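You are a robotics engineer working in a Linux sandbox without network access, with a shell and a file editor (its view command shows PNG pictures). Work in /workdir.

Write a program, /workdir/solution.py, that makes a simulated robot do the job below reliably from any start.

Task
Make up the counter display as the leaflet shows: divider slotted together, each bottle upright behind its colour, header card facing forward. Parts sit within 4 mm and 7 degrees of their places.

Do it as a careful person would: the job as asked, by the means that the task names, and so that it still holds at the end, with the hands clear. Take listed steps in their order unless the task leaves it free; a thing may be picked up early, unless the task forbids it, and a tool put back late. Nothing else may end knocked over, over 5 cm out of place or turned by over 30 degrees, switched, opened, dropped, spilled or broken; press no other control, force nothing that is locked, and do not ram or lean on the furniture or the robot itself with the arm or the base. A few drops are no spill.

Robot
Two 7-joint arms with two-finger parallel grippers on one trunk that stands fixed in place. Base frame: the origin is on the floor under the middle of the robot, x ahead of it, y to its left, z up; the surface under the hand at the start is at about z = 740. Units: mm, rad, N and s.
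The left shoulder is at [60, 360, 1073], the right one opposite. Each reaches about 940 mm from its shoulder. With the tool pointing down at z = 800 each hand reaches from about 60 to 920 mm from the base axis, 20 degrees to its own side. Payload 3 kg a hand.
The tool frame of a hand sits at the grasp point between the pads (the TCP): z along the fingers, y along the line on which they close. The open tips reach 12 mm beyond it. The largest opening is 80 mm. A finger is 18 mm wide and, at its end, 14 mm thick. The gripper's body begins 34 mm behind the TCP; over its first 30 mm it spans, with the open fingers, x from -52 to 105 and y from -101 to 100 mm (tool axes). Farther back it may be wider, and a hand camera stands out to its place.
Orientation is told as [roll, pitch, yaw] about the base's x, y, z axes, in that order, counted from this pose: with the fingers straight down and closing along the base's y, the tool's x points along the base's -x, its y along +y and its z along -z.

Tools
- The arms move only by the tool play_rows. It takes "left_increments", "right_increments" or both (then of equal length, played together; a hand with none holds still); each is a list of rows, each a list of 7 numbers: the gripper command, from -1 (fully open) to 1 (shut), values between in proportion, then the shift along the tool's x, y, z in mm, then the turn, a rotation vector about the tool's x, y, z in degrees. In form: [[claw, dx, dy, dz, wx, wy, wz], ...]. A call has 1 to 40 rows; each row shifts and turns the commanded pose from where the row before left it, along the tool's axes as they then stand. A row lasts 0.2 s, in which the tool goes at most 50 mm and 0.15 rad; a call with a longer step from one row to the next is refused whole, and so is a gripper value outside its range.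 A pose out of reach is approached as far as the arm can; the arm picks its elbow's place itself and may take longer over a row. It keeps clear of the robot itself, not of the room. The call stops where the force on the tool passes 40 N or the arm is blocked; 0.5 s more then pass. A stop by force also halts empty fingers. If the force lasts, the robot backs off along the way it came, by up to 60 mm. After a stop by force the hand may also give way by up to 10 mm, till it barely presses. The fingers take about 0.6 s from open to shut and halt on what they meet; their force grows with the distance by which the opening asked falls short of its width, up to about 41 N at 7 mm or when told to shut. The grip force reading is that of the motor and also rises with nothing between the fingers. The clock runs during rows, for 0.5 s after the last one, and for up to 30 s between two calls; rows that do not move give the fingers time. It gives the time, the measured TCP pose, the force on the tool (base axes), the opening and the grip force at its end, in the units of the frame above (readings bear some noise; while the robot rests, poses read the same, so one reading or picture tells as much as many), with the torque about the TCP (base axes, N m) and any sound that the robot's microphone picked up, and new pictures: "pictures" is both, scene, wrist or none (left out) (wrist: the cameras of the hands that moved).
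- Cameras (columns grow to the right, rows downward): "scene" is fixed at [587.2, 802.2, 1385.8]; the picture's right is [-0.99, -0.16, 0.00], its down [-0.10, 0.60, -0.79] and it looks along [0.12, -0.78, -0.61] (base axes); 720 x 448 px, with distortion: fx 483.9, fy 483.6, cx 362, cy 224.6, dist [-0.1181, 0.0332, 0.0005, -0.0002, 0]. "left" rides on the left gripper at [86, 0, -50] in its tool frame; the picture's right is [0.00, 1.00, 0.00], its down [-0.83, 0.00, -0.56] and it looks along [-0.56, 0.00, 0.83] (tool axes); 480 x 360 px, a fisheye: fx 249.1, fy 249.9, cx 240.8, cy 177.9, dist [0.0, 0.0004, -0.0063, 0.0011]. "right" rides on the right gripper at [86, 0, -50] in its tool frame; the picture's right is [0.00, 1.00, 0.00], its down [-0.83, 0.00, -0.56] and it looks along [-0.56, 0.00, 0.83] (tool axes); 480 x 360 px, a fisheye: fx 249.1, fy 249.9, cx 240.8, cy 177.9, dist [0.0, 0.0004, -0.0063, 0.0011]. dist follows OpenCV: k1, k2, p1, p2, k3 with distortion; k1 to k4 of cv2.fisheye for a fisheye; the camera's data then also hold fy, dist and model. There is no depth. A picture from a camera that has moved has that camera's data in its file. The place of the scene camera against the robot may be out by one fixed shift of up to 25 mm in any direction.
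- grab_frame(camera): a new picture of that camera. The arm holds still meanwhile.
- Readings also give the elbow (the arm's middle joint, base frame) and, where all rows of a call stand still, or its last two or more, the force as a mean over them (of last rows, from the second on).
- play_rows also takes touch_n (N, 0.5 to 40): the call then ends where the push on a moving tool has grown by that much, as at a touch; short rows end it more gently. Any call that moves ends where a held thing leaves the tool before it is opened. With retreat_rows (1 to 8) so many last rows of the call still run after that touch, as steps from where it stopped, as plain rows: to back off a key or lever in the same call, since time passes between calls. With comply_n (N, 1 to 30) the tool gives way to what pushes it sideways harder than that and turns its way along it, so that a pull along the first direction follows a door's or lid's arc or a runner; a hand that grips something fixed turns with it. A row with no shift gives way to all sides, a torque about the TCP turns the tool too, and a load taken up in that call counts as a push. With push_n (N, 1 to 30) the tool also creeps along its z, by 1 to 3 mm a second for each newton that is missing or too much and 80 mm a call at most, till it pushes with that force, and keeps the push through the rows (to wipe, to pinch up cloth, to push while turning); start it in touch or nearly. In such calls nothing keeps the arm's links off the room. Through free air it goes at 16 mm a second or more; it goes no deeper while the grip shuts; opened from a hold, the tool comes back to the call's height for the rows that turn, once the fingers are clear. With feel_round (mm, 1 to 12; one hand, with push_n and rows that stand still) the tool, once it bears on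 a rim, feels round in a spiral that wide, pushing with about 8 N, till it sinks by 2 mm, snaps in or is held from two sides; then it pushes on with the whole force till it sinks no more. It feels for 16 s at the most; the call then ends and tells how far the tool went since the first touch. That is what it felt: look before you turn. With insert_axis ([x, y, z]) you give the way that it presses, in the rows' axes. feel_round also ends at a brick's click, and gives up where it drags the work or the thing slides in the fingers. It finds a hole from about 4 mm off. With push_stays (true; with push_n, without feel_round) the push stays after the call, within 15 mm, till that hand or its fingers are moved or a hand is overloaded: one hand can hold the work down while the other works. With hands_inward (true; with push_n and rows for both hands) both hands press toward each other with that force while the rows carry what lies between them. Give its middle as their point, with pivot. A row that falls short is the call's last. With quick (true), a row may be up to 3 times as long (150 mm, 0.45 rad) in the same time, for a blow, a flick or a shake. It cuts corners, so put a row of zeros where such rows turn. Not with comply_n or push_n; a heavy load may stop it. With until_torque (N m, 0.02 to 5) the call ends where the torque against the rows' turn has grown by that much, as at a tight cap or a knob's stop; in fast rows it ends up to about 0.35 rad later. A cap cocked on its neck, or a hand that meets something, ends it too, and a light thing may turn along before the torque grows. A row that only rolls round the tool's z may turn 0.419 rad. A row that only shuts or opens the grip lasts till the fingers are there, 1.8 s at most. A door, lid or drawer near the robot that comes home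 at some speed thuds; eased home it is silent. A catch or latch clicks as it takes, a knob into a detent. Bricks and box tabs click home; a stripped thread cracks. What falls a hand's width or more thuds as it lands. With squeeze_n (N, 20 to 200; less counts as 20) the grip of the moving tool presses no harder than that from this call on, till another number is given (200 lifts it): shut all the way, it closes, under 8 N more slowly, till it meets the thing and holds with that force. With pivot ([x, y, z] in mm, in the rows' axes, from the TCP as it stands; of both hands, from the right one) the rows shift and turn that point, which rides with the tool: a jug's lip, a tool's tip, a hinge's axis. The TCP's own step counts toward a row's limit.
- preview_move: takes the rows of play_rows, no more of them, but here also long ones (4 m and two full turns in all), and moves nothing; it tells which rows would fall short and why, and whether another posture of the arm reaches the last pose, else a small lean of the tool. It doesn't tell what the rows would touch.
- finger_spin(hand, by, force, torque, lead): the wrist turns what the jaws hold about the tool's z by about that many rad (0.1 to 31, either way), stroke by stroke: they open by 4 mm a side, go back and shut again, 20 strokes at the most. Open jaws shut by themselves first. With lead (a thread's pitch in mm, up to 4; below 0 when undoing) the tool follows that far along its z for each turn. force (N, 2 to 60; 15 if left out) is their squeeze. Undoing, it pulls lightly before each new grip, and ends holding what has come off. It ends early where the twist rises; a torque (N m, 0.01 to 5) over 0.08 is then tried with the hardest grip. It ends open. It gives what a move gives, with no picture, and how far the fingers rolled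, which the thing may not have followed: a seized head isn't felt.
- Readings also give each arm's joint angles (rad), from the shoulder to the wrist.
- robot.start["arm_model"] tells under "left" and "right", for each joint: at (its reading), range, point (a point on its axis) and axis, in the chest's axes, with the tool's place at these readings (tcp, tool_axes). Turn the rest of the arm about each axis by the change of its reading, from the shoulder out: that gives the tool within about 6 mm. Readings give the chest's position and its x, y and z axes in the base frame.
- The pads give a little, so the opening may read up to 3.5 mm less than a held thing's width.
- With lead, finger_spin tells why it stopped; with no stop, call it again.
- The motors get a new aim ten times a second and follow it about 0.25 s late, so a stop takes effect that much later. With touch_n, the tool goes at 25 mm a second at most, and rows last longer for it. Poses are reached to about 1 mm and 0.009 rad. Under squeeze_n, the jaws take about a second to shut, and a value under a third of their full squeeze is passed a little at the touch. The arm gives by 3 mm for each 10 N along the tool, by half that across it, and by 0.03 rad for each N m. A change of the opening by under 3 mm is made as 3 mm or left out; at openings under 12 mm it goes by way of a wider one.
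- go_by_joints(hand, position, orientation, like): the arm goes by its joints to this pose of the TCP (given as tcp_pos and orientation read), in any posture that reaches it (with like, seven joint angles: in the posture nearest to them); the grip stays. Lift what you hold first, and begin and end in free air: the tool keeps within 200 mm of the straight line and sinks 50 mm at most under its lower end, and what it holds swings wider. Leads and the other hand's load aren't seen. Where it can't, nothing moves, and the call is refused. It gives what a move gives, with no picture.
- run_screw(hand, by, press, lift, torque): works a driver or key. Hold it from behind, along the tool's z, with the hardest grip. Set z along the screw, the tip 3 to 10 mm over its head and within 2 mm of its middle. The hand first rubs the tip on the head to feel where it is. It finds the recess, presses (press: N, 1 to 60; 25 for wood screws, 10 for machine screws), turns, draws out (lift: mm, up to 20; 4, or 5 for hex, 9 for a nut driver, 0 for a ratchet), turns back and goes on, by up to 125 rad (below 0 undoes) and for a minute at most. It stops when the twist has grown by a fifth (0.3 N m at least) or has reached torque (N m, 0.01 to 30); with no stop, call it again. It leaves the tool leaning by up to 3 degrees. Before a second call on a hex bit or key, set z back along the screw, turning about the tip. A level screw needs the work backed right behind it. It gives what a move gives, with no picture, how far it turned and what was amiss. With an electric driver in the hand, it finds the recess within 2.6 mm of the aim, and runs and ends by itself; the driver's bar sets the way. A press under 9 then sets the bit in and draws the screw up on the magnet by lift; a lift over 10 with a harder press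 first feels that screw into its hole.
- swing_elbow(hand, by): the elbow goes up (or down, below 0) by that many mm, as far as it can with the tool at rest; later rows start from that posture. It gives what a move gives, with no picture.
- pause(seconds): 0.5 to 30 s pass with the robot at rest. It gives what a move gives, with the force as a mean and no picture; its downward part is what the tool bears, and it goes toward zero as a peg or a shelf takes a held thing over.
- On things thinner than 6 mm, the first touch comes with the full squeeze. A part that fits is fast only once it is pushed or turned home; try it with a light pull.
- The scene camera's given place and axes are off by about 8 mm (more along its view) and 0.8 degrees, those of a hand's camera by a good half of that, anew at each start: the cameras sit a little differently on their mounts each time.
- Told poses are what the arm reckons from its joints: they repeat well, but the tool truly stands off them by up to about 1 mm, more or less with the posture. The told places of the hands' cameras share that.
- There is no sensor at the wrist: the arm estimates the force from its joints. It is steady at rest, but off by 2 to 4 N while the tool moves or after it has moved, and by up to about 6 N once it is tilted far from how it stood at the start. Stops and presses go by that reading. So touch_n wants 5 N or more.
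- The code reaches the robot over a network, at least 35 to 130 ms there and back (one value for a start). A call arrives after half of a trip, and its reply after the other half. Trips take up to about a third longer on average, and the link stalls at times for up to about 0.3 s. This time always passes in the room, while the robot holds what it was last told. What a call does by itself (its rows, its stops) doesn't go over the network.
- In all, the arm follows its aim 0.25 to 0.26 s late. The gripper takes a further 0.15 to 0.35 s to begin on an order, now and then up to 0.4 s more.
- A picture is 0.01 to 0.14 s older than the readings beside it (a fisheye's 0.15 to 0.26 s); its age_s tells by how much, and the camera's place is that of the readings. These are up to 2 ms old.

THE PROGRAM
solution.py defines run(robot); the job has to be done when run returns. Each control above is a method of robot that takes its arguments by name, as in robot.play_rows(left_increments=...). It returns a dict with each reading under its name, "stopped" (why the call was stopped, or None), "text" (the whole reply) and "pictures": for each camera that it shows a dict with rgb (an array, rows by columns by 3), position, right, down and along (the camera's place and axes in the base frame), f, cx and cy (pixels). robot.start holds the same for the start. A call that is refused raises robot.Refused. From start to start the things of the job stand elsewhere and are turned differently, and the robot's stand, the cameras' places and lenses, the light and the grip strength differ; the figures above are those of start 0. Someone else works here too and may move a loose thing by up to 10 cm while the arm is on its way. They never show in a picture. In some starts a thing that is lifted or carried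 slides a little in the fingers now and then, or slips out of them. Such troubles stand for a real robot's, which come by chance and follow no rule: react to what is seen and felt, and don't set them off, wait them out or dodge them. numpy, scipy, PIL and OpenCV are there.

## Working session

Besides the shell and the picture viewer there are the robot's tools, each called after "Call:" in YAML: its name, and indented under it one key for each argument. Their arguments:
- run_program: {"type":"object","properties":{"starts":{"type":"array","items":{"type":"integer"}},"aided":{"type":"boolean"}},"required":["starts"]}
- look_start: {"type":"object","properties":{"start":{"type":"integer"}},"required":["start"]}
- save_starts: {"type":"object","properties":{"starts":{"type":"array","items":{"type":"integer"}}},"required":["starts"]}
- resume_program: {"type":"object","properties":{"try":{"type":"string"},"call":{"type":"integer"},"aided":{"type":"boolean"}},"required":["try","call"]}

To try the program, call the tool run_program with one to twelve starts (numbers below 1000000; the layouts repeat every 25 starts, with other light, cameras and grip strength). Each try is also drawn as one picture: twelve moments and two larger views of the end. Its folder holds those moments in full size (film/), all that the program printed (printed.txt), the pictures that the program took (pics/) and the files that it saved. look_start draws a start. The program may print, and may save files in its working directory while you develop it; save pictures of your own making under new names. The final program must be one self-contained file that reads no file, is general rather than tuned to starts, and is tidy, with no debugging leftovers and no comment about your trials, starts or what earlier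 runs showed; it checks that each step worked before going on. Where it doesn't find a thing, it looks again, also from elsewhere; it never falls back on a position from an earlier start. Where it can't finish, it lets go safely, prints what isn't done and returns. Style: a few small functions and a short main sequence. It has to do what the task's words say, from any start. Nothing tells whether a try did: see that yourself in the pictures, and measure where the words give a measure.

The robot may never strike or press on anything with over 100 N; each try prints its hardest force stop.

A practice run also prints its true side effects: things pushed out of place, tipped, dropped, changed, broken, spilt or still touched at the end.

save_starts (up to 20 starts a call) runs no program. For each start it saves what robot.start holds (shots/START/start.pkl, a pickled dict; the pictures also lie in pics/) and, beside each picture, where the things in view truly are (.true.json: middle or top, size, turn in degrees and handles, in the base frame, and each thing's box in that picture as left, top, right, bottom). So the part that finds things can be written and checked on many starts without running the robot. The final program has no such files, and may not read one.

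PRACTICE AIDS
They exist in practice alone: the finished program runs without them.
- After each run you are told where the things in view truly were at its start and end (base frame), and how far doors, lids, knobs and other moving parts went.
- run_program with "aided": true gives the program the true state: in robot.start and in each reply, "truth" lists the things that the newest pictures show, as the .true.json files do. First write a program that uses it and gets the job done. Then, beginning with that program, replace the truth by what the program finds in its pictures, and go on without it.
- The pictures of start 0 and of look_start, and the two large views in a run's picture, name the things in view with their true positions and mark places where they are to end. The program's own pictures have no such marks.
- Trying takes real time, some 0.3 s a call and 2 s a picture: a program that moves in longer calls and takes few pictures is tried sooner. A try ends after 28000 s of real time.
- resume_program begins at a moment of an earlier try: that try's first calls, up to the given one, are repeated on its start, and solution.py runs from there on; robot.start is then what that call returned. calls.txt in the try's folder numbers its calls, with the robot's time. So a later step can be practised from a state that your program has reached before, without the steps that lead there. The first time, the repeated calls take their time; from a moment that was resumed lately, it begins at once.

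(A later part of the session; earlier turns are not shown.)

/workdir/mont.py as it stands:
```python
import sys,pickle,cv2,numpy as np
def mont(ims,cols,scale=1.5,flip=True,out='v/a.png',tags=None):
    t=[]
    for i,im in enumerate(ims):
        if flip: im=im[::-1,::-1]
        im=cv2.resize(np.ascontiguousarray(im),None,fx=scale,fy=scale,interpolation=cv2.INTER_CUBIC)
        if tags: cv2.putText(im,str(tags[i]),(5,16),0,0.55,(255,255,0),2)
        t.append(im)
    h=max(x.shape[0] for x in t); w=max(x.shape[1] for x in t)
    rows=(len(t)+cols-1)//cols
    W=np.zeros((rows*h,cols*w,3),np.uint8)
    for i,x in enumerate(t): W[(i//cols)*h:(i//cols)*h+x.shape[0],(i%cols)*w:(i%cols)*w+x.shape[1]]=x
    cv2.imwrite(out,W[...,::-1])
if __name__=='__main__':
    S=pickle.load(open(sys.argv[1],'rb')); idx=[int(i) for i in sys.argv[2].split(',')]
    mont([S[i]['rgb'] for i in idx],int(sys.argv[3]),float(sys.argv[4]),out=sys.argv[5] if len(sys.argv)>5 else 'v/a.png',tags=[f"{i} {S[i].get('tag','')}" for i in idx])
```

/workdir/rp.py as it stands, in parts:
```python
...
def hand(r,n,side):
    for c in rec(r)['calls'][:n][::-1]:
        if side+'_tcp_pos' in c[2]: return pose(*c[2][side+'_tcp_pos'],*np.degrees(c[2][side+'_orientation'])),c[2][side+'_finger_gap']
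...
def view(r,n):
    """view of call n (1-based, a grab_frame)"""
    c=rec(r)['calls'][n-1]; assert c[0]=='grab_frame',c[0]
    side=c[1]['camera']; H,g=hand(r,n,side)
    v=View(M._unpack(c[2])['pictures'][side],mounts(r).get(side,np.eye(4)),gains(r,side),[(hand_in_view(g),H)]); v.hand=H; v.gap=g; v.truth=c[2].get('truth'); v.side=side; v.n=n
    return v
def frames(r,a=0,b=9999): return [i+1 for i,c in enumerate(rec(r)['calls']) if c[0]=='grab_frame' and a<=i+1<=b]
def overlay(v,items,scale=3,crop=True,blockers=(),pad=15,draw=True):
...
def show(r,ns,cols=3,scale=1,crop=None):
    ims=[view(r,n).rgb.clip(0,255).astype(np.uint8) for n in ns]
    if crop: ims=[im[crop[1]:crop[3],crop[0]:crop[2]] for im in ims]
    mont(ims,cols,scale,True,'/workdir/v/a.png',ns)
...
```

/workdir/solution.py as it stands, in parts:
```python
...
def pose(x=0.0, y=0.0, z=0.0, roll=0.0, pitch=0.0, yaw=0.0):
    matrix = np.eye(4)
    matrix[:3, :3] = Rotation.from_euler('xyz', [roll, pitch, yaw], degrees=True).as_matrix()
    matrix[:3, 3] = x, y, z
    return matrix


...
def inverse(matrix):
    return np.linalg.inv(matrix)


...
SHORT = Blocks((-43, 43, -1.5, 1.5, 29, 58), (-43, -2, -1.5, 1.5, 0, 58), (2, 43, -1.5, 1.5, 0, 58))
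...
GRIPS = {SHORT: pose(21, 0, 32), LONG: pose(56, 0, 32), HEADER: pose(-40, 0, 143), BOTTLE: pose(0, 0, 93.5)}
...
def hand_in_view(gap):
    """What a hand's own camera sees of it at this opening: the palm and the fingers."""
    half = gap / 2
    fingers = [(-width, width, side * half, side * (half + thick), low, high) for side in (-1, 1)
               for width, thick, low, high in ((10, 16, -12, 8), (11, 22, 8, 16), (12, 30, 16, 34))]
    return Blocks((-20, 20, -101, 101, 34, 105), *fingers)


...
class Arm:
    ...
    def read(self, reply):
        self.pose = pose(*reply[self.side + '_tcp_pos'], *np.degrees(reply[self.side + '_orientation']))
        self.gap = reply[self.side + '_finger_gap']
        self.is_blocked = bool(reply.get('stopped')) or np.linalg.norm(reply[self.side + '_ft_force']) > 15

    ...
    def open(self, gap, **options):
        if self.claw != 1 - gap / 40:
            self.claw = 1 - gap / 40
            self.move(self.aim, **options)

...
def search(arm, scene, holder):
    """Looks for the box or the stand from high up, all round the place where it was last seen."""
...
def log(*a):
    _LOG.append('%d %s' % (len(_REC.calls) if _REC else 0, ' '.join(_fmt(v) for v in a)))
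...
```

```bash
cd /workdir; W=200 ./lg 046_start219 172 200 all | grep -v snap; python - <<'E'
from rp import *
show('046_start219',frames('046_start219',173,196)[:9],3,1.6,[90,0,390,230])
E
```

```text
172 confirm box [664.8 -12.8 49.0] moved [-0.1 -0.5 -0.0] 0.90
172 corner 1.50 -0.70 1.31 -0.61
172 looks right True
172 long [0.0 2.3 0.0 0.0 0.0 0.1] 0.71
172 slot 2.31 place [667.5 -15.1 744.0 0.0 0.0 139.0]
173   l [646.2 -9.5 901.8 0.0 -3.9 139.0] e [-0.1 -0.3 0.3 -0.1 0.2 -0.2] g 3.00 F (0.50 -0.90 0.10) 
174   l [646.2 -9.5 851.0 0.0 -3.9 139.0] e [0.2 -0.3 -0.1 -0.1 0.3 -0.2] g 3.00 F (-0.30 0.00 1.40) 
175   l [646.2 -9.5 841.0 0.0 -3.9 139.0] e [0.3 -0.3 0.1 -0.1 0.2 0.3] g 3.00 F (0.50 -2.10 1.40) 
176 T 0 (((665.00 -15.00 773.00) 49.00 0)) (((665.00 -14.00 771.00) 49.00 0)) (((661.00 -22.00 837.00) 139.00 4))
177   l [646.2 -9.5 837.3 0.0 -3.9 139.0] e [-0.5 -0.1 0.5 -0.1 0.3 0.3] g 3.00 F (0.20 -1.10 1.30) 
178 T 1 (((665.00 -15.00 773.00) 49.00 0)) (((665.00 -14.00 771.00) 49.00 0)) (((661.00 -22.00 834.00) 139.00 4))
179   l [646.2 -9.5 833.7 0.0 -3.9 139.0] e [-0.3 -0.2 -0.3 -0.1 0.3 0.3] g 3.00 F (0.00 0.10 2.80) 
180 T 2 (((665.00 -15.00 773.00) 49.00 0)) (((665.00 -14.00 771.00) 49.00 0)) (((661.00 -22.00 829.00) 139.00 4))
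181   l [646.2 -9.5 830.0 0.0 -3.9 139.0] e [0.2 0.6 -0.0 0.3 -0.0 -0.2] g 3.00 F (0.40 0.40 1.40) 
182 T 3 (((665.00 -15.00 773.00) 49.00 0)) (((665.00 -14.00 771.00) 49.00 0)) (((660.00 -23.00 826.00) 139.00 4))
183   l [646.1 -9.3 828.0 0.0 -3.9 139.0] e [-0.1 0.3 -0.1 0.4 -0.0 -0.2] g 3.00 F (-1.00 -1.20 1.30) 
184 T 4 (((665.00 -15.00 773.00) 49.00 0)) (((665.00 -14.00 771.00) 49.00 0)) (((661.00 -23.00 824.00) 139.00 4))
185   l [646.1 -9.3 823.0 0.0 -3.9 139.0] e [-0.3 0.3 0.2 0.4 -0.0 -0.2] g 3.00 F (0.40 -0.70 -0.40) 
186 T 5 (((665.00 -15.00 773.00) 49.00 0)) (((665.00 -14.00 771.00) 49.00 0)) (((661.00 -23.00 819.00) 139.00 4))
187   l [650.6 -13.3 823.0 0.0 -3.9 139.0] e [0.2 0.4 -0.1 -0.4 -0.2 0.3] g 3.00 F (-0.40 -1.50 0.00) 
188 T 6 (((669.00 -18.00 773.00) 49.00 4)) (((666.00 -15.00 771.00) 49.00 0)) (((665.00 -26.00 819.00) 139.00 4))
189   l [648.8 -11.7 818.7 0.0 0.1 139.0] e [-0.2 -0.1 0.1 -0.1 -0.1 0.3] g 3.00 F (-0.60 -2.10 -0.40) 
190 T 7 (((668.00 -18.00 773.00) 49.00 3)) (((666.00 -16.00 771.00) 49.00 0)) (((664.00 -25.00 816.00) 139.00 0))
191   l [647.8 -10.8 809.7 0.0 0.1 139.0] e [-0.3 -0.2 -0.2 -0.1 -0.1 0.3] g 3.00 F (0.50 -0.80 1.10) 
192 T 8 (((668.00 -17.00 773.00) 49.00 2)) (((666.00 -15.00 771.00) 49.00 0)) (((663.00 -24.00 807.00) 139.00 0))
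193   l [653.7 -4.0 809.7 0.0 0.1 139.0] e [-0.6 0.2 -0.2 -0.1 -0.1 -0.2] g 3.00 F (-0.20 -0.50 -0.70) 
194 T 9 (((667.00 -16.00 773.00) 49.00 0)) (((666.00 -15.00 771.00) 49.00 0)) (((669.00 -18.00 807.00) 139.00 0))
194 STOPPED test
195   l [653.8 -4.1 990.0 -0.0 0.1 138.9] e [0.8 -0.5 -0.2 -0.1 -0.2 -0.2] g 3.00 F (0.10 -0.40 -0.60) 
196   l [400.0 500.0 1060.0 0.0 0.0 0.0] e [-0.3 0.5 -1.0 0.0 0.0 -0.1] g 3.00 F (0.80 -2.50 0.00) 
196 cpu 33.37
```

View /workdir/v/a.png

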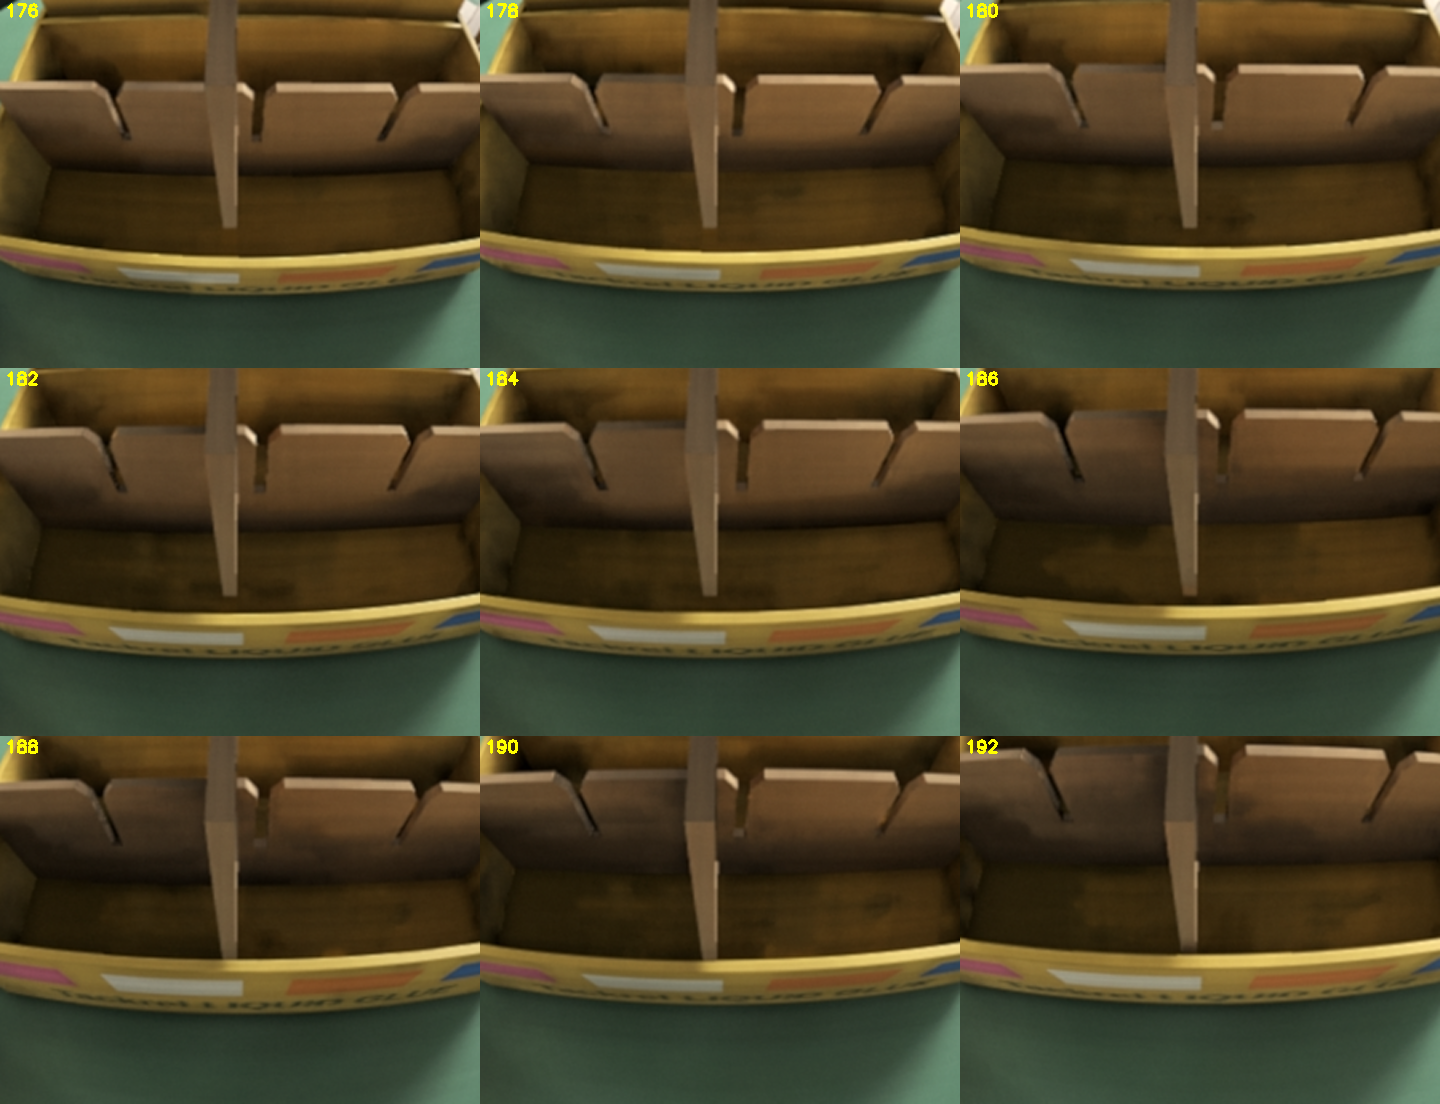

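```bash
cd /workdir; grep -n -e SETBACK -e STOP -e "from side" -e fallen -e "find_card" -e looks -e force runs/045_start221*/log.txt | cut -c1-150 | head -60; echo;  W=150 ./lg 045_start224 105 190 all | grep -v swing | head -70
```

```text
85:93 find_card header [0.4 110.2 8.0 -0.2 0.0 0.0] 0.87
103:113 find_card long strip [0.8 55.2 8.0 -0.4 0.0 0.0] 0.83
116:128 looks right True
121:132   l [547.3 62.7 770.1 0.0 -0.0 174.9] e [0.3 -0.0 5.9 0.1 0.1 0.0] g 3.00 F (-0.20 1.90 3.10) stopped in row 5 (left hand): the force on the t
133:151 find_card long strip [-0.6 -1.6 4.0 0.0 0.0 -0.8] 0.77
138:156 find_card short strip 1 [0.3 -111.3 8.0 -2.0 0.0 0.0] 0.75
152:171 looks right True
158:175   l [603.0 38.2 770.3 0.0 -0.4 -94.7] e [-0.3 -0.4 5.6 0.2 0.1 -0.0] g 3.00 F (0.10 2.10 1.20) stopped in row 5 (left hand): the force on the 
167:183 find_card short strip 1 [-0.3 -2.8 4.0 0.0 0.0 89.2] 0.87
172:188 find_card short strip 2 [0.3 -55.3 8.0 -1.1 0.0 0.0] 0.76
186:203 looks right True
189:205   l [656.6 42.7 851.2 0.0 -4.1 -94.3] e [1.5 0.3 8.3 -0.1 0.3 -0.1] g 2.40 F (0.50 1.20 2.20) stopped in row 4 (left hand): the force on the t
195:211 from side [16.4 -0.8 2.0] 0.69 near [8.5 -0.6 2.2] 0.57
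197:212 SETBACK the left arm is held up
202:216 looks right True
205:218   l [659.3 43.6 851.0 0.0 -6.0 -94.3] e [0.6 -0.0 7.3 0.3 0.1 -0.3] g 2.40 F (-0.30 1.30 0.30) stopped in row 4 (left hand): the force on the 
211:224 from side [14.5 3.8 -4.2] 0.68 near [7.5 -1.7 1.8] 0.63
213:225 SETBACK the left arm is held up
218:229 looks right True
221:231   l [659.1 43.9 852.3 0.0 -5.8 -94.4] e [0.6 0.9 4.8 0.4 -0.2 -0.1] g 2.40 F (-0.40 1.40 3.40) stopped in row 4 (left hand): the force on the 
227:237 from side [11.5 -5.5 -14.9] 0.66 near [16.8 -2.7 1.3] 0.76
228:238   l [695.1 202.0 787.2 0.0 0.0 -58.1] e [-1.3 -0.7 5.8 0.0 0.0 0.0] g 2.40 F (-0.70 3.00 1.30) stopped in row 9 (left hand): the force on the 
229:238 SETBACK the left arm is held up
233:241 looks right True
237:244   l [650.6 47.1 781.3 -0.0 -1.3 -94.3] e [4.1 10.6 74.5 0.0 -3.9 0.1] g 2.40 F (-0.30 1.90 3.50) stopped in row 3 (left hand): the force on th
243:250 from side [17.4 -1.2 2.2] 0.80 near [17.4 -1.3 2.2] 0.80
245:251 SETBACK something slipped out of the left hand
251:257 find_card short strip 2 [10.8 -57.4 8.0 -2.1 0.0 0.0] 0.39
256:262 find_card short strip 2 [14.8 -57.2 8.0 0.5 0.0 0.0] 0.33
261:267 find_card short strip 2 [6.2 -55.1 8.0 1.1 0.0 0.0] 0.47
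272:278 SETBACK a grip missed
278:284 find_card short strip 2 [11.7 -56.6 8.0 -0.0 0.0 0.0] 0.40
283:289 find_card short strip 2 [8.2 -57.2 7.9 0.7 0.0 0.0] 0.35
288:294 find_card short strip 2 [0.6 -55.1 8.0 0.9 0.0 0.0] 0.52
299:305 SETBACK a grip missed
305:311 find_card short strip 2 [3.9 -56.5 8.0 -0.4 0.0 0.0] 0.41
310:316 find_card short strip 2 [5.2 -55.6 8.0 3.3 0.0 0.0] 0.31
315:321 find_card short strip 2 [-0.1 -54.2 8.0 1.9 0.0 0.0] 0.50
326:332 SETBACK a grip missed
332:338 find_card short strip 2 [4.4 -55.2 8.0 0.9 0.0 0.0] 0.43
337:343 find_card short strip 2 [6.4 -56.5 7.9 1.7 0.0 0.0] 0.27
342:348 find_card short strip 2 [6.7 -54.4 8.0 1.8 0.0 0.0] 0.46
353:359 SETBACK a grip missed
359:365 find_card short strip 2 [11.5 -56.0 8.0 0.3 0.0 0.0] 0.36
364:370 find_card short strip 2 [7.5 -54.6 8.0 5.5 0.0 0.0] 0.39
369:375 find_card short strip 2 [12.1 -53.1 8.1 2.9 0.0 0.0] 0.39
379:400 fallen [710.0 215.0 740.0 0.0 0.0 115.0] 0.51
393:419 STOPPED the short strip 2 is not in sight

105   l [829.3 355.0 990.0 -1.1 -3.4 -104.8] e [-0.0 0.3 -0.5 -0.2 0.0 -0.0] g 22.00 F (-0.20 -0.20 -0.80) 
108 search stand [692.0 257.4 -104.9] 0.93
109   l [693.4 256.7 1060.4 -0.1 0.2 -9.2] e [0.1 0.2 -0.2 0.0 0.0 -0.0] g 79.80 F (1.10 1.30 0.10) 
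111   l [728.1 237.4 940.0 0.0 0.0 -59.9] e [0.2 -0.0 -0.2 0.0 0.0 0.1] g 79.80 F (-0.10 1.20 0.00) 
113 confirm stand [692.7 258.0 -104.6] moved [-0.8 0.5 0.3] 0.92
113 find_card long strip [0.9 54.9 8.0 -0.5 0.0 0.0] 0.83
114   l [728.1 237.4 940.0 0.0 0.0 -59.9] e [0.2 -0.2 -0.1 0.0 0.0 0.0] g 22.00 F (0.20 1.40 -0.40) 
115   l [728.1 237.3 990.0 0.0 0.0 -59.9] e [0.3 -0.4 0.2 0.1 -0.1 0.0] g 22.00 F (0.10 0.00 -1.00) 
117   l [732.3 189.8 815.0 -0.5 0.0 -104.6] e [-0.6 0.7 0.6 -0.1 -0.0 0.4] g 22.00 F (1.20 0.80 -1.10) 
119 confirm stand [693.2 256.7 -104.7] moved [1.1 0.8 -0.1] 0.89
120   l [732.7 188.5 815.1 -0.5 0.0 -104.7] e [0.0 -0.1 0.2 -0.1 -0.0 0.3] g 22.00 F (0.60 1.20 -2.00) 
121   l [732.3 188.6 780.0 -0.5 0.0 -104.7] e [-0.2 -0.1 -0.1 -0.1 -0.0 0.4] g 22.00 F (0.70 0.50 -0.30) 
122   l [732.3 188.6 780.0 -0.6 0.0 -104.6] e [-0.1 0.1 0.0 -0.1 -0.0 0.2] g 3.10 F (0.90 0.30 -0.70) 
123   l [732.1 188.8 805.0 0.0 -0.0 -104.7] e [-0.2 -0.3 -0.2 0.2 0.2 0.1] g 3.10 F (0.70 0.10 -2.50) 
125 drawn 0.73 0.34
126   l [744.1 -9.7 972.0 0.0 -0.0 -95.2] e [-152.1 -23.0 -7.6 0.3 0.1 -7.3] g 0.00 F (-0.10 0.60 -1.10) stopped in row 9 (left hand): the held thing 
126 SETBACK something slipped out of the left hand
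127   l [734.9 143.9 990.0 0.3 0.1 -102.5] e [0.0 -0.1 0.1 0.1 -0.1 -0.1] g 0.00 F (-0.40 0.30 0.30) 
128   l [734.9 143.9 990.0 0.3 0.1 -102.5] e [0.2 -0.0 0.3 0.1 -0.1 -0.1] g 80.10 F (-0.50 0.40 0.00) 
130   l [729.2 237.0 940.0 0.0 0.0 -59.7] e [-0.6 -0.1 0.1 0.1 0.2 0.2] g 80.10 F (-0.40 0.50 0.80) 
132 confirm stand [693.4 257.6 -104.4] moved [-0.9 0.1 0.2] 0.89
132 find_card long strip [9.3 52.4 8.0 -2.4 0.0 0.0] 0.27
133   l [729.1 237.1 990.0 0.0 0.1 -59.6] e [0.3 -0.2 -0.1 0.1 0.1 0.1] g 80.10 F (0.10 1.10 0.60) 
135   l [729.6 238.0 940.0 0.0 0.0 -39.4] e [0.1 -0.0 -0.2 0.1 0.0 -0.4] g 80.10 F (0.00 -0.20 0.40) 
137 confirm stand [693.1 257.5 -104.5] moved [0.2 -0.3 -0.1] 0.89
137 find_card long strip [18.2 54.7 8.0 -3.6 0.0 0.0] 0.22
138   l [729.6 237.9 990.0 0.0 0.0 -39.5] e [-0.1 -0.4 0.0 0.1 -0.0 -0.3] g 80.10 F (-0.50 0.60 0.40) 
140   l [729.2 237.8 940.0 0.0 0.0 -79.5] e [-0.4 0.2 -0.1 0.1 -0.2 -0.1] g 80.10 F (0.40 0.60 -1.10) 
142 confirm stand [693.9 257.4 -104.5] moved [-0.2 0.8 0.0] 0.93
142 find_card long strip [14.2 53.7 8.0 -0.7 0.0 0.0] 0.21
143   l [729.2 237.9 990.0 0.0 -0.1 -79.5] e [0.0 0.3 -0.6 0.1 -0.2 0.1] g 80.10 F (-0.30 0.20 -1.20) 
167 fallen [680.0 125.0 740.0 0.0 0.0 70.0] 0.57
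169   l [680.0 125.0 900.0 0.0 0.0 -20.8] e [0.2 0.8 0.4 -0.1 -0.2 -0.2] g 80.10 F (0.40 1.10 -2.40) 
171 confirm long strip [687.8 117.1 82.7] moved [-4.8 -10.1 12.7] 0.47
172   l [680.0 125.0 1060.0 0.0 0.0 -20.8] e [0.4 -0.2 0.1 -0.1 -0.2 -0.2] g 80.10 F (-0.50 0.20 0.60) 
174 search long strip [682.6 116.3 80.0] 0.45
177 search long strip [680.7 116.3 78.8] 0.40
180 search long strip [678.5 117.6 77.5] 0.56
183 search long strip [677.4 126.6 73.6] 0.40
186 search long strip [673.0 119.3 73.1] 0.51
186 STOPPED the long strip is not in sight
187 cpu 38.58
```

```bash
cd /workdir; W=150 ./lg 045_start221 188 252 all | grep -v swing | cut -c1-140| head -64; python - <<'E'
from rp import *
a=[view('045_start221',n).rgb.clip(0,255).astype(np.uint8) for n in (194,200,203,211,250,257)]
a+=[view('045_start224',n).rgb.clip(0,255).astype(np.uint8) for n in (132,171,180)]
mont(a,3,1,True,'/workdir/v/a.png',[194,200,203,211,250,257,132,171,180])
E
```

```text
188 confirm stand [680.2 349.3 -105.1] moved [-0.8 -3.2 0.2] 0.95
188 find_card short strip 2 [0.3 -55.3 8.0 -1.1 0.0 0.0] 0.76
189   l [612.9 357.0 939.9 0.0 0.0 -60.4] e [-1.0 0.4 -0.3 0.0 0.1 -0.0] g 22.00 F (-0.40 2.00 1.10) 
190   l [612.9 357.3 990.0 0.0 0.1 -60.4] e [-0.8 0.1 0.4 0.0 0.1 -0.0] g 22.00 F (-0.40 2.30 -1.20) 
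192   l [622.6 343.2 815.0 -1.1 0.0 -105.1] e [-0.7 -0.9 -0.3 -0.1 -0.1 -0.0] g 22.00 F (0.30 1.50 0.00) 
194 confirm stand [680.0 348.6 -105.2] moved [0.7 -0.0 -0.0] 0.96
195   l [622.4 342.5 814.9 -1.1 0.0 -105.2] e [-1.4 -1.1 0.1 -0.1 -0.1 0.1] g 22.00 F (0.20 1.50 0.20) 
196   l [621.7 342.7 780.0 -1.1 0.0 -105.2] e [-0.4 -0.2 0.1 -0.1 -0.1 0.1] g 22.00 F (-0.40 3.90 -0.10) 
197   l [621.7 342.8 780.0 -1.2 -0.0 -105.1] e [-0.3 -0.1 0.3 -0.1 -0.0 0.1] g 3.00 F (-0.30 3.40 -0.50) 
198   l [621.2 343.2 805.3 0.0 -0.1 -105.2] e [-0.2 -0.5 -0.0 -0.2 0.1 -0.3] g 2.80 F (-0.30 2.30 0.20) 
200 drawn 0.96 0.56
201   l [651.0 91.6 902.3 0.0 -0.1 -94.2] e [0.6 -0.2 -1.0 -0.0 0.1 -0.1] g 2.40 F (0.50 1.70 0.10) 
203 confirm box [602.9 56.9 175.7] moved [0.2 0.2 -0.1] 0.97
203 corner 6.00 -0.00 1.05 -0.54
203 looks right True
203 long [-0.4 0.9 0.0 0.0 0.0 -0.7] 0.58
204   l [656.6 42.7 902.1 0.0 -4.1 -94.3] e [0.3 -0.7 -1.1 -0.1 0.3 -0.1] g 2.40 F (-0.60 2.10 -0.70) 
205   l [656.6 42.7 851.2 0.0 -4.1 -94.3] e [1.5 0.3 8.3 -0.1 0.3 -0.1] g 2.40 F (0.50 1.20 2.20) TOUCH 4
205 entered [2.0 9.3 82.4 -0.1 -3.7 -0.1]
206   l [656.9 41.8 924.6 -0.1 -3.7 -94.4] e [-2.1 -0.8 -0.5 0.0 -0.1 -0.0] g 2.40 F (-1.00 1.20 1.00) 
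207   l [701.1 187.2 980.0 0.0 0.0 -58.1] e [-2.0 0.5 -1.8 -0.3 -0.1 0.1] g 2.40 F (0.70 1.70 0.80) 
211 from side [16.4 -0.8 2.0] 0.69 near [8.5 -0.6 2.2] 0.57
212   l [693.3 199.7 785.6 0.0 0.0 -58.1] e [-0.6 1.7 9.5 -0.0 -0.2 0.1] g 2.40 F (-3.70 4.60 20.40) ASTRAY
212 SETBACK the left arm is held up
213   l [652.1 107.3 902.2 0.0 -2.0 -94.3] e [0.4 -0.9 -10.4 -0.2 -0.0 0.0] g 2.40 F (-0.40 1.30 0.30) ASTRAY
214   l [652.1 107.3 902.2 0.0 -2.0 -94.3] e [-0.9 -0.8 0.2 -0.2 -0.0 0.1] g 2.40 F (-0.50 1.00 0.70) 
216 confirm box [602.9 57.0 175.7] moved [-0.0 -0.1 0.0] 0.97
216 corner -8.00 -2.75 0.89 -0.32
216 looks right True
216 long [-0.2 1.8 0.0 0.0 0.0 -0.9] 0.60
217   l [659.3 43.6 902.3 0.0 -6.0 -94.3] e [-0.2 -0.7 -0.1 0.3 0.1 -0.3] g 2.40 F (-0.40 2.00 0.40) 
218   l [659.3 43.6 851.0 0.0 -6.0 -94.3] e [0.6 -0.0 7.3 0.3 0.1 -0.3] g 2.40 F (-0.30 1.30 0.30) TOUCH 4
218 entered [2.1 9.2 81.3 0.3 -3.9 -0.3]
219   l [659.3 43.8 923.3 0.3 -5.9 -94.6] e [-0.2 -0.7 -0.6 -0.0 -0.1 0.0] g 2.40 F (-1.10 1.70 1.00) 
220   l [701.1 187.2 980.0 0.0 0.0 -58.1] e [-0.8 -0.9 -0.9 -0.3 0.1 0.1] g 2.40 F (0.40 1.90 -0.40) 
224 from side [14.5 3.8 -4.2] 0.68 near [7.5 -1.7 1.8] 0.63
225   l [700.3 193.7 786.4 0.0 0.0 -58.1] e [0.1 -0.0 7.1 -0.2 0.1 0.1] g 2.40 F (-4.80 4.40 16.20) ASTRAY
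225 SETBACK the left arm is held up
226   l [654.2 98.3 903.5 0.0 -1.8 -94.3] e [0.4 -1.8 -7.5 0.0 0.1 0.2] g 2.40 F (-0.20 2.20 2.30) ASTRAY
227   l [654.2 98.3 903.5 0.0 -1.8 -94.3] e [-0.1 0.3 -0.4 0.0 0.1 0.2] g 2.40 F (-1.20 1.50 -0.10) 
229 confirm box [602.7 56.8 175.6] moved [0.2 0.2 -0.1] 0.97
229 corner 1.40 -0.00 1.24 -0.55
229 looks right True
229 long [-0.2 1.9 0.0 0.0 0.0 -0.7] 0.55
230   l [659.1 43.9 903.4 0.0 -5.8 -94.4] e [-0.5 0.3 0.0 0.4 -0.2 -0.1] g 2.40 F (0.00 2.00 2.10) 
231   l [659.1 43.9 852.3 0.0 -5.8 -94.4] e [0.6 0.9 4.8 0.4 -0.2 -0.1] g 2.40 F (-0.40 1.40 3.40) TOUCH 4
231 entered [2.6 10.2 78.8 0.4 -4.2 -0.1]
232   l [660.0 43.7 922.1 0.4 -6.0 -94.5] e [-0.2 -0.8 -0.9 -0.5 0.1 0.1] g 2.40 F (-0.10 2.10 1.40) 
233   l [701.1 187.2 980.0 0.0 0.0 -58.1] e [-0.2 -0.5 0.0 -0.2 0.4 0.0] g 2.40 F (-0.30 2.20 0.10) 
237 from side [11.5 -5.5 -14.9] 0.66 near [16.8 -2.7 1.3] 0.76
238   l [695.1 202.0 787.2 0.0 0.0 -58.1] e [-1.3 -0.7 5.8 0.0 0.0 0.0] g 2.40 F (-0.70 3.00 1.30) stopped in row 9 (left hand): the force o
238 SETBACK the left arm is held up
239   l [654.8 107.4 904.3 0.0 -1.3 -94.4] e [0.0 0.6 -0.1 -0.4 -0.1 0.1] g 2.40 F (-0.30 2.30 1.40) 
241 confirm box [602.8 57.1 175.7] moved [-0.1 -0.3 0.0] 0.97
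241 corner -7.90 -0.00 1.03 -0.48
241 looks right True
241 long [-0.4 1.7 0.0 0.0 0.0 -0.8] 0.54
242   l [659.5 44.5 904.3 0.0 -5.3 -94.3] e [0.5 0.6 -0.9 -0.2 -0.1 0.3] g 2.40 F (-1.80 1.70 0.80) 
243   l [659.5 44.5 853.1 0.0 -5.3 -94.3] e [0.6 0.9 2.7 -0.1 0.0 0.1] g 2.40 F (-1.50 3.10 5.20) 
244   l [650.6 47.1 781.3 -0.0 -1.3 -94.3] e [4.1 10.6 74.5 0.0 -3.9 0.1] g 2.40 F (-0.30 1.90 3.50) TOUCH 3
244 entered [2.7 10.5 76.8 0.0 -3.9 0.1]
245   l [661.0 43.8 920.9 0.0 -5.2 -94.2] e [-1.3 -0.9 0.0 -0.0 -0.1 -0.5] g 2.40 F (0.40 2.40 1.00) 
246   l [701.1 187.2 980.0 0.0 0.0 -58.1] e [-1.1 0.1 -1.0 0.0 -0.1 -0.3] g 2.40 F (-0.80 2.40 0.10) 
250 from side [17.4 -1.2 2.2] 0.80 near [17.4 -1.3 2.2] 0.80Traceback (most recent call last):
  File "<stdin>", line 2, in <module>
  File "/workdir/rp.py", line 28, in view
    c=rec(r)['calls'][n-1]; assert c[0]=='grab_frame',c[0]
                                   ^^^^^^^^^^^^^^^^^^
AssertionError: go_by_joints
```

View /workdir/v/a.png

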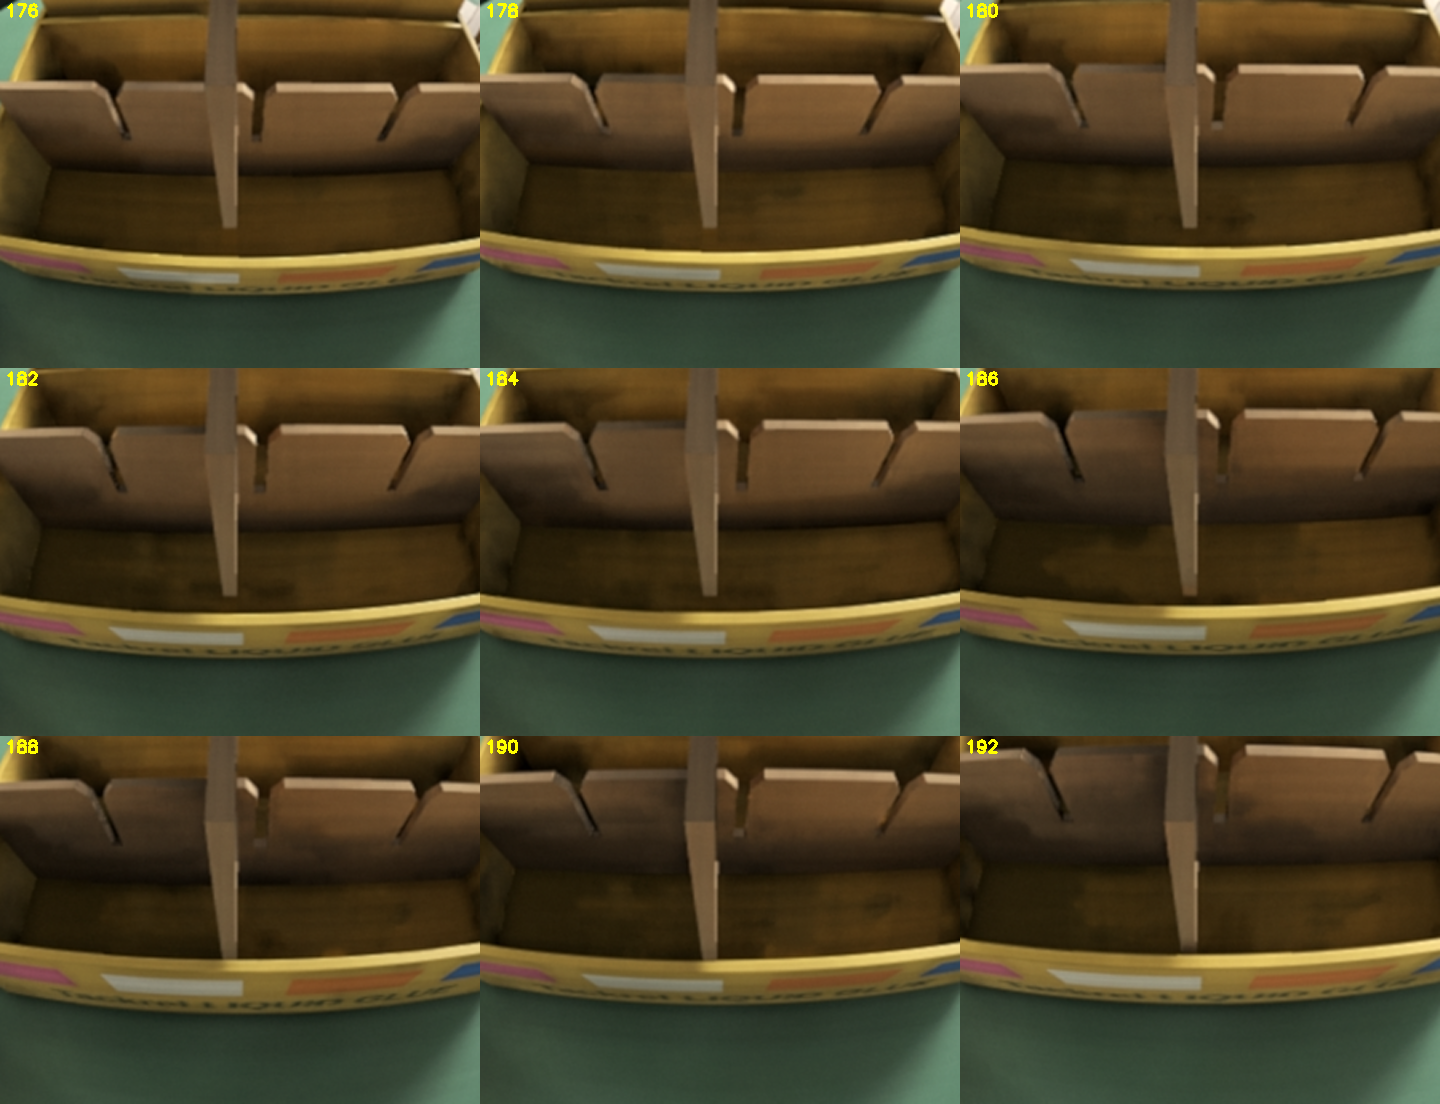

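```bash
cd /workdir; python - <<'E'
from rp import *
print(frames('045_start221',200,260))
ns=(200,203,210,223,249,257)
a=[view('045_start221',n).rgb.clip(0,255).astype(np.uint8) for n in ns]
a+=[view('045_start224',n).rgb.clip(0,255).astype(np.uint8) for n in (132,171,180)]
mont(a,3,1,True,'/workdir/v/a.png',[*ns,132,171,180])
E
```

```text
[200, 203, 210, 216, 223, 229, 236, 241, 249, 257]
```

View /workdir/v/a.png

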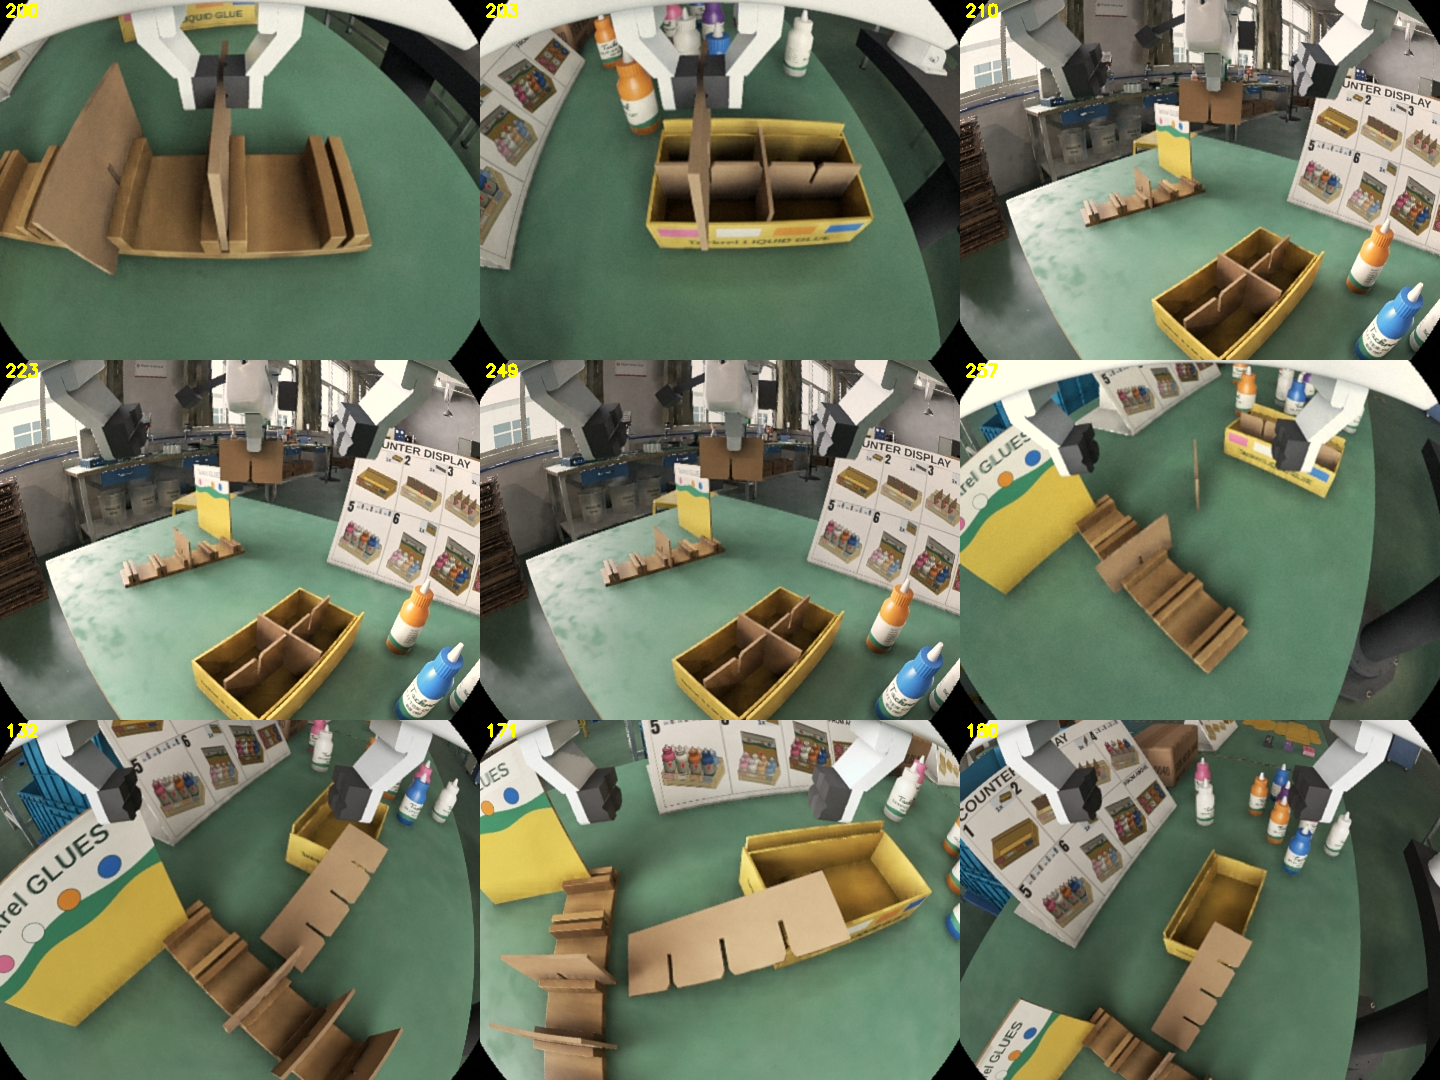

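```bash
cd /workdir; python - <<'E'
import glob,re
n=0;ev=[]
for d in sorted(glob.glob('runs/0[2-4]*')):
    try: L=open(d+'/log.txt').read().split('\n'); src=open(d+'/solution.py').read()
    except: continue
    if '_WANT' in src or "_REPLAY = None" not in src: continue
    if not any('long strip' in l for l in L): continue
    n+=1; name=None
    for l in L:
        m=re.search(r'find_card (.*) \[',l)
        if m: name=m.group(1)
        if 'bottle' in l and 'grip' in l: name='bottle'
        if 'slipped out' in l and 'SETBACK' in l: ev.append((d[5:],l.split()[0],name))
print(n); print([e for e in ev if e[2]!='bottle']); print(sum(e[2]=='bottle' for e in ev))
from rp import *
ims=[]
for n in (210,249):
    v=view('045_start221',n); H,g=hand('045_start221',n,'left')
    x,z,p={210:(16.4,-0.8,2),249:(17.4,-1.2,2.2)}[n]
    im=overlay(v,[(SHORT,H@pose(x,0,z,pitch=p)@inverse(GRIPS[SHORT])),(hand_in_view(g),H)],5,True,pad=15); ims.append(im[:900,:900])
cv2.imwrite('v/a.png',np.hstack([cv2.resize(i,(700,int(700*ims[0].shape[0]/ims[0].shape[1]))) for i in ims])[...,::-1])
E
```

```text
83
[('021_start9', '245', 'short strip 2'), ('022_start7', '261', 'short strip 3'), ('034_start3', '256', 'header'), ('042_start206', '785', 'header'), ('043_start205', '319', 'header'), ('045_start221', '251', 'short strip 2'), ('045_start224', '126', 'long strip')]
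14
```

View /workdir/v/a.png

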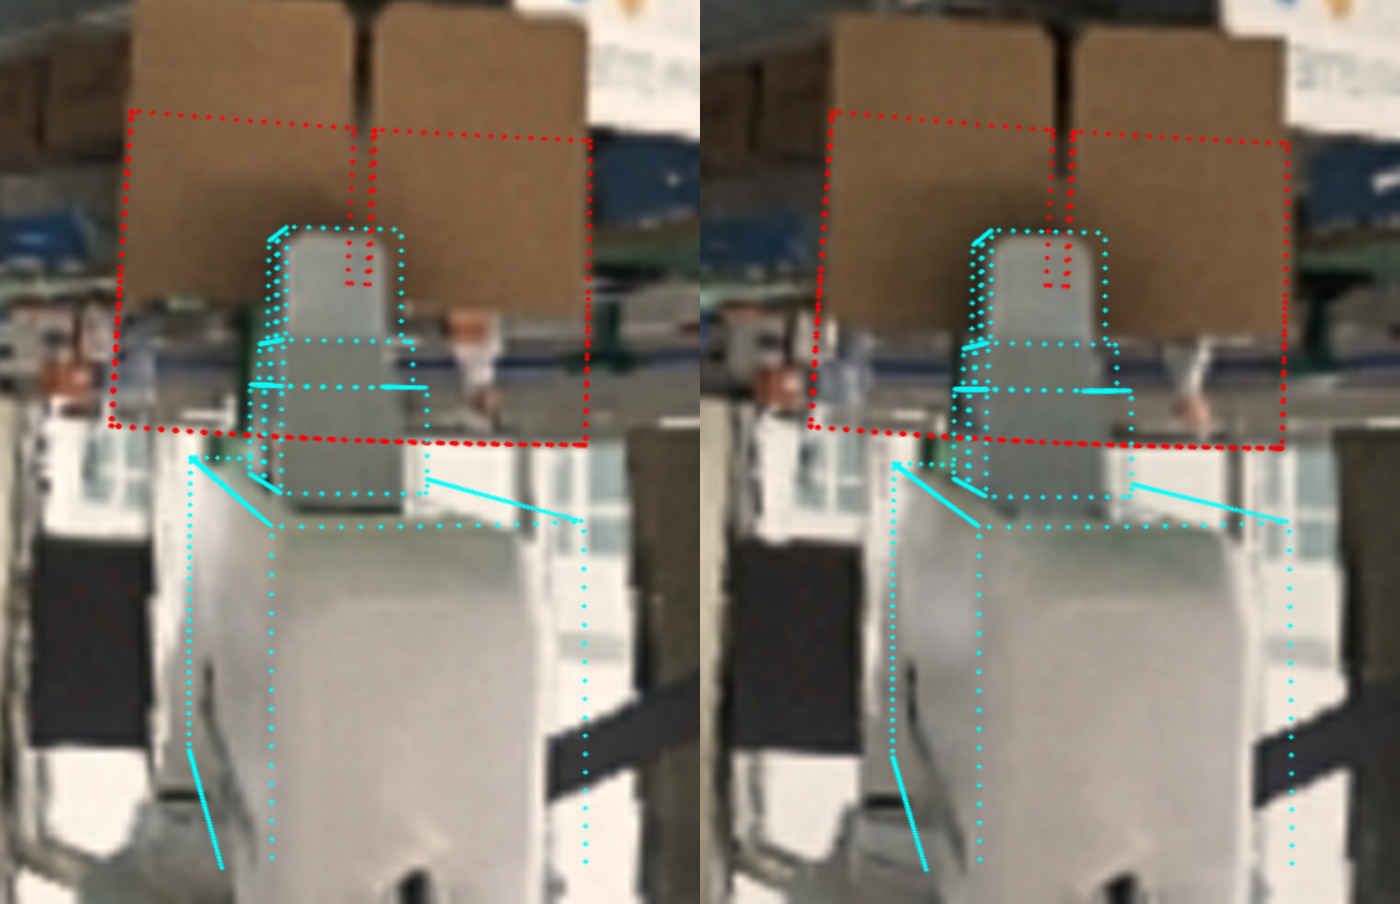

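```bash
cd /workdir; nproc; cat xd.txt; python - <<'E'
import glob,re,numpy as np
q={}
for f in sorted(glob.glob('runs/04[0-5]*/log.txt')):
    L=open(f).read().split('\n'); drop=False; last=''
    for l in L:
        if 'slipped' in l or "isn't in its place" in l: drop=True
        if ' confirm ' in l: last=l.split()[2]
        m=re.search(r'find_card (.*) \[',l)
        if m and not drop: q.setdefault((last,m.group(1)[:5]),[]).append(float(l.split()[-1]))
for k,v in q.items(): print(k,len(v),np.sort(v)[:8],np.median(v))
E
grep -l "from side" runs/0[34]*/log.txt | wc -l; grep -h "from side" runs/0[34]*/log.txt | wc -l
```

```text
2
# forced drops (practice only)
import random as _random
_ARMS = {}; _DROP = {'left': None, 'right': None}; _DONE = set(); _WANT = lambda key: True; _KEY = [None]
_ArmInit = Arm.__init__
def _init(self, robot, side):
    _ArmInit(self, robot, side); _ARMS[side] = self
    _random.seed(int(abs(robot.start['left_tcp_pos'][0]) * 10 + robot.start['pictures']['left']['rgb'].sum() % 9973) + _SEED)
Arm.__init__ = _init
_SEED = 0
def _keyed(f):
    def g(arm, scene, key):
        _KEY[0] = key
        try: return f(arm, scene, key)
        finally: _KEY[0] = None; _DROP[arm.side] = None
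    return g
put_card, put_bottle = _keyed(put_card), _keyed(put_bottle)
_getattr = _Recorder.__getattr__
def _dropping(self, name):
    call = _getattr(self, name)
    if name != 'play_rows': return call
    def play(**kw):
        side = 'left' if 'left_increments' in kw else 'right'; arm = _ARMS.get(side); rows = kw[side + '_increments']
        if arm and arm.load and arm.claw == 1 and _KEY[0] is not None and _KEY[0] not in _DONE:
            _DONE.add(_KEY[0])
            if _WANT(_KEY[0]): _DROP[side] = _random.uniform(1, 5.5) - 0.5
        if _DROP[side] is None or not arm.load or arm.claw != 1: return call(**kw)
        k = int(_DROP[side] / 0.2)
        if k >= len(rows):
            _DROP[side] -= len(rows) * 0.2 + 0.5
            return call(**kw)
        _DROP[side] = None; k = max(k, 0); wide = 1 - (arm.gap + 14) / 40
        rows = rows[:k] + [[wide, *row[1:]] for row in rows[k:k + 3]] + [[wide] + [0] * 6] * 2
        call(**{**kw, side + '_increments': rows[:40]})
        reply = call(**{side + '_increments': [[wide, 0, 0, -40, 0, 0, 0]] * 2 + [[1] + [0] * 6]})
        log('FORCED', _KEY[0], reply[side + '_tcp_pos'])
        return {**reply, 'stopped': 'the held thing left the tool (forced)'}
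    return play
_Recorder.__getattr__ = _dropping
('stand', 'heade') 82 [0.59 0.59 0.6  0.62 0.63 0.63 0.69 0.69] 0.95
('stand', 'long ') 55 [0.75 0.8  0.81 0.81 0.82 0.82 0.82 0.83] 0.89
('box', 'long ') 62 [0.29 0.33 0.35 0.51 0.52 0.55 0.56 0.56] 0.72
('stand', 'short') 151 [0.69 0.74 0.75 0.75 0.75 0.75 0.76 0.76] 0.91
('box', 'short') 146 [0.45 0.46 0.46 0.46 0.48 0.49 0.49 0.49] 0.72
('box', 'heade') 25 [0.45 0.56 0.59 0.63 0.64 0.65 0.68 0.73] 0.83
28
72
```

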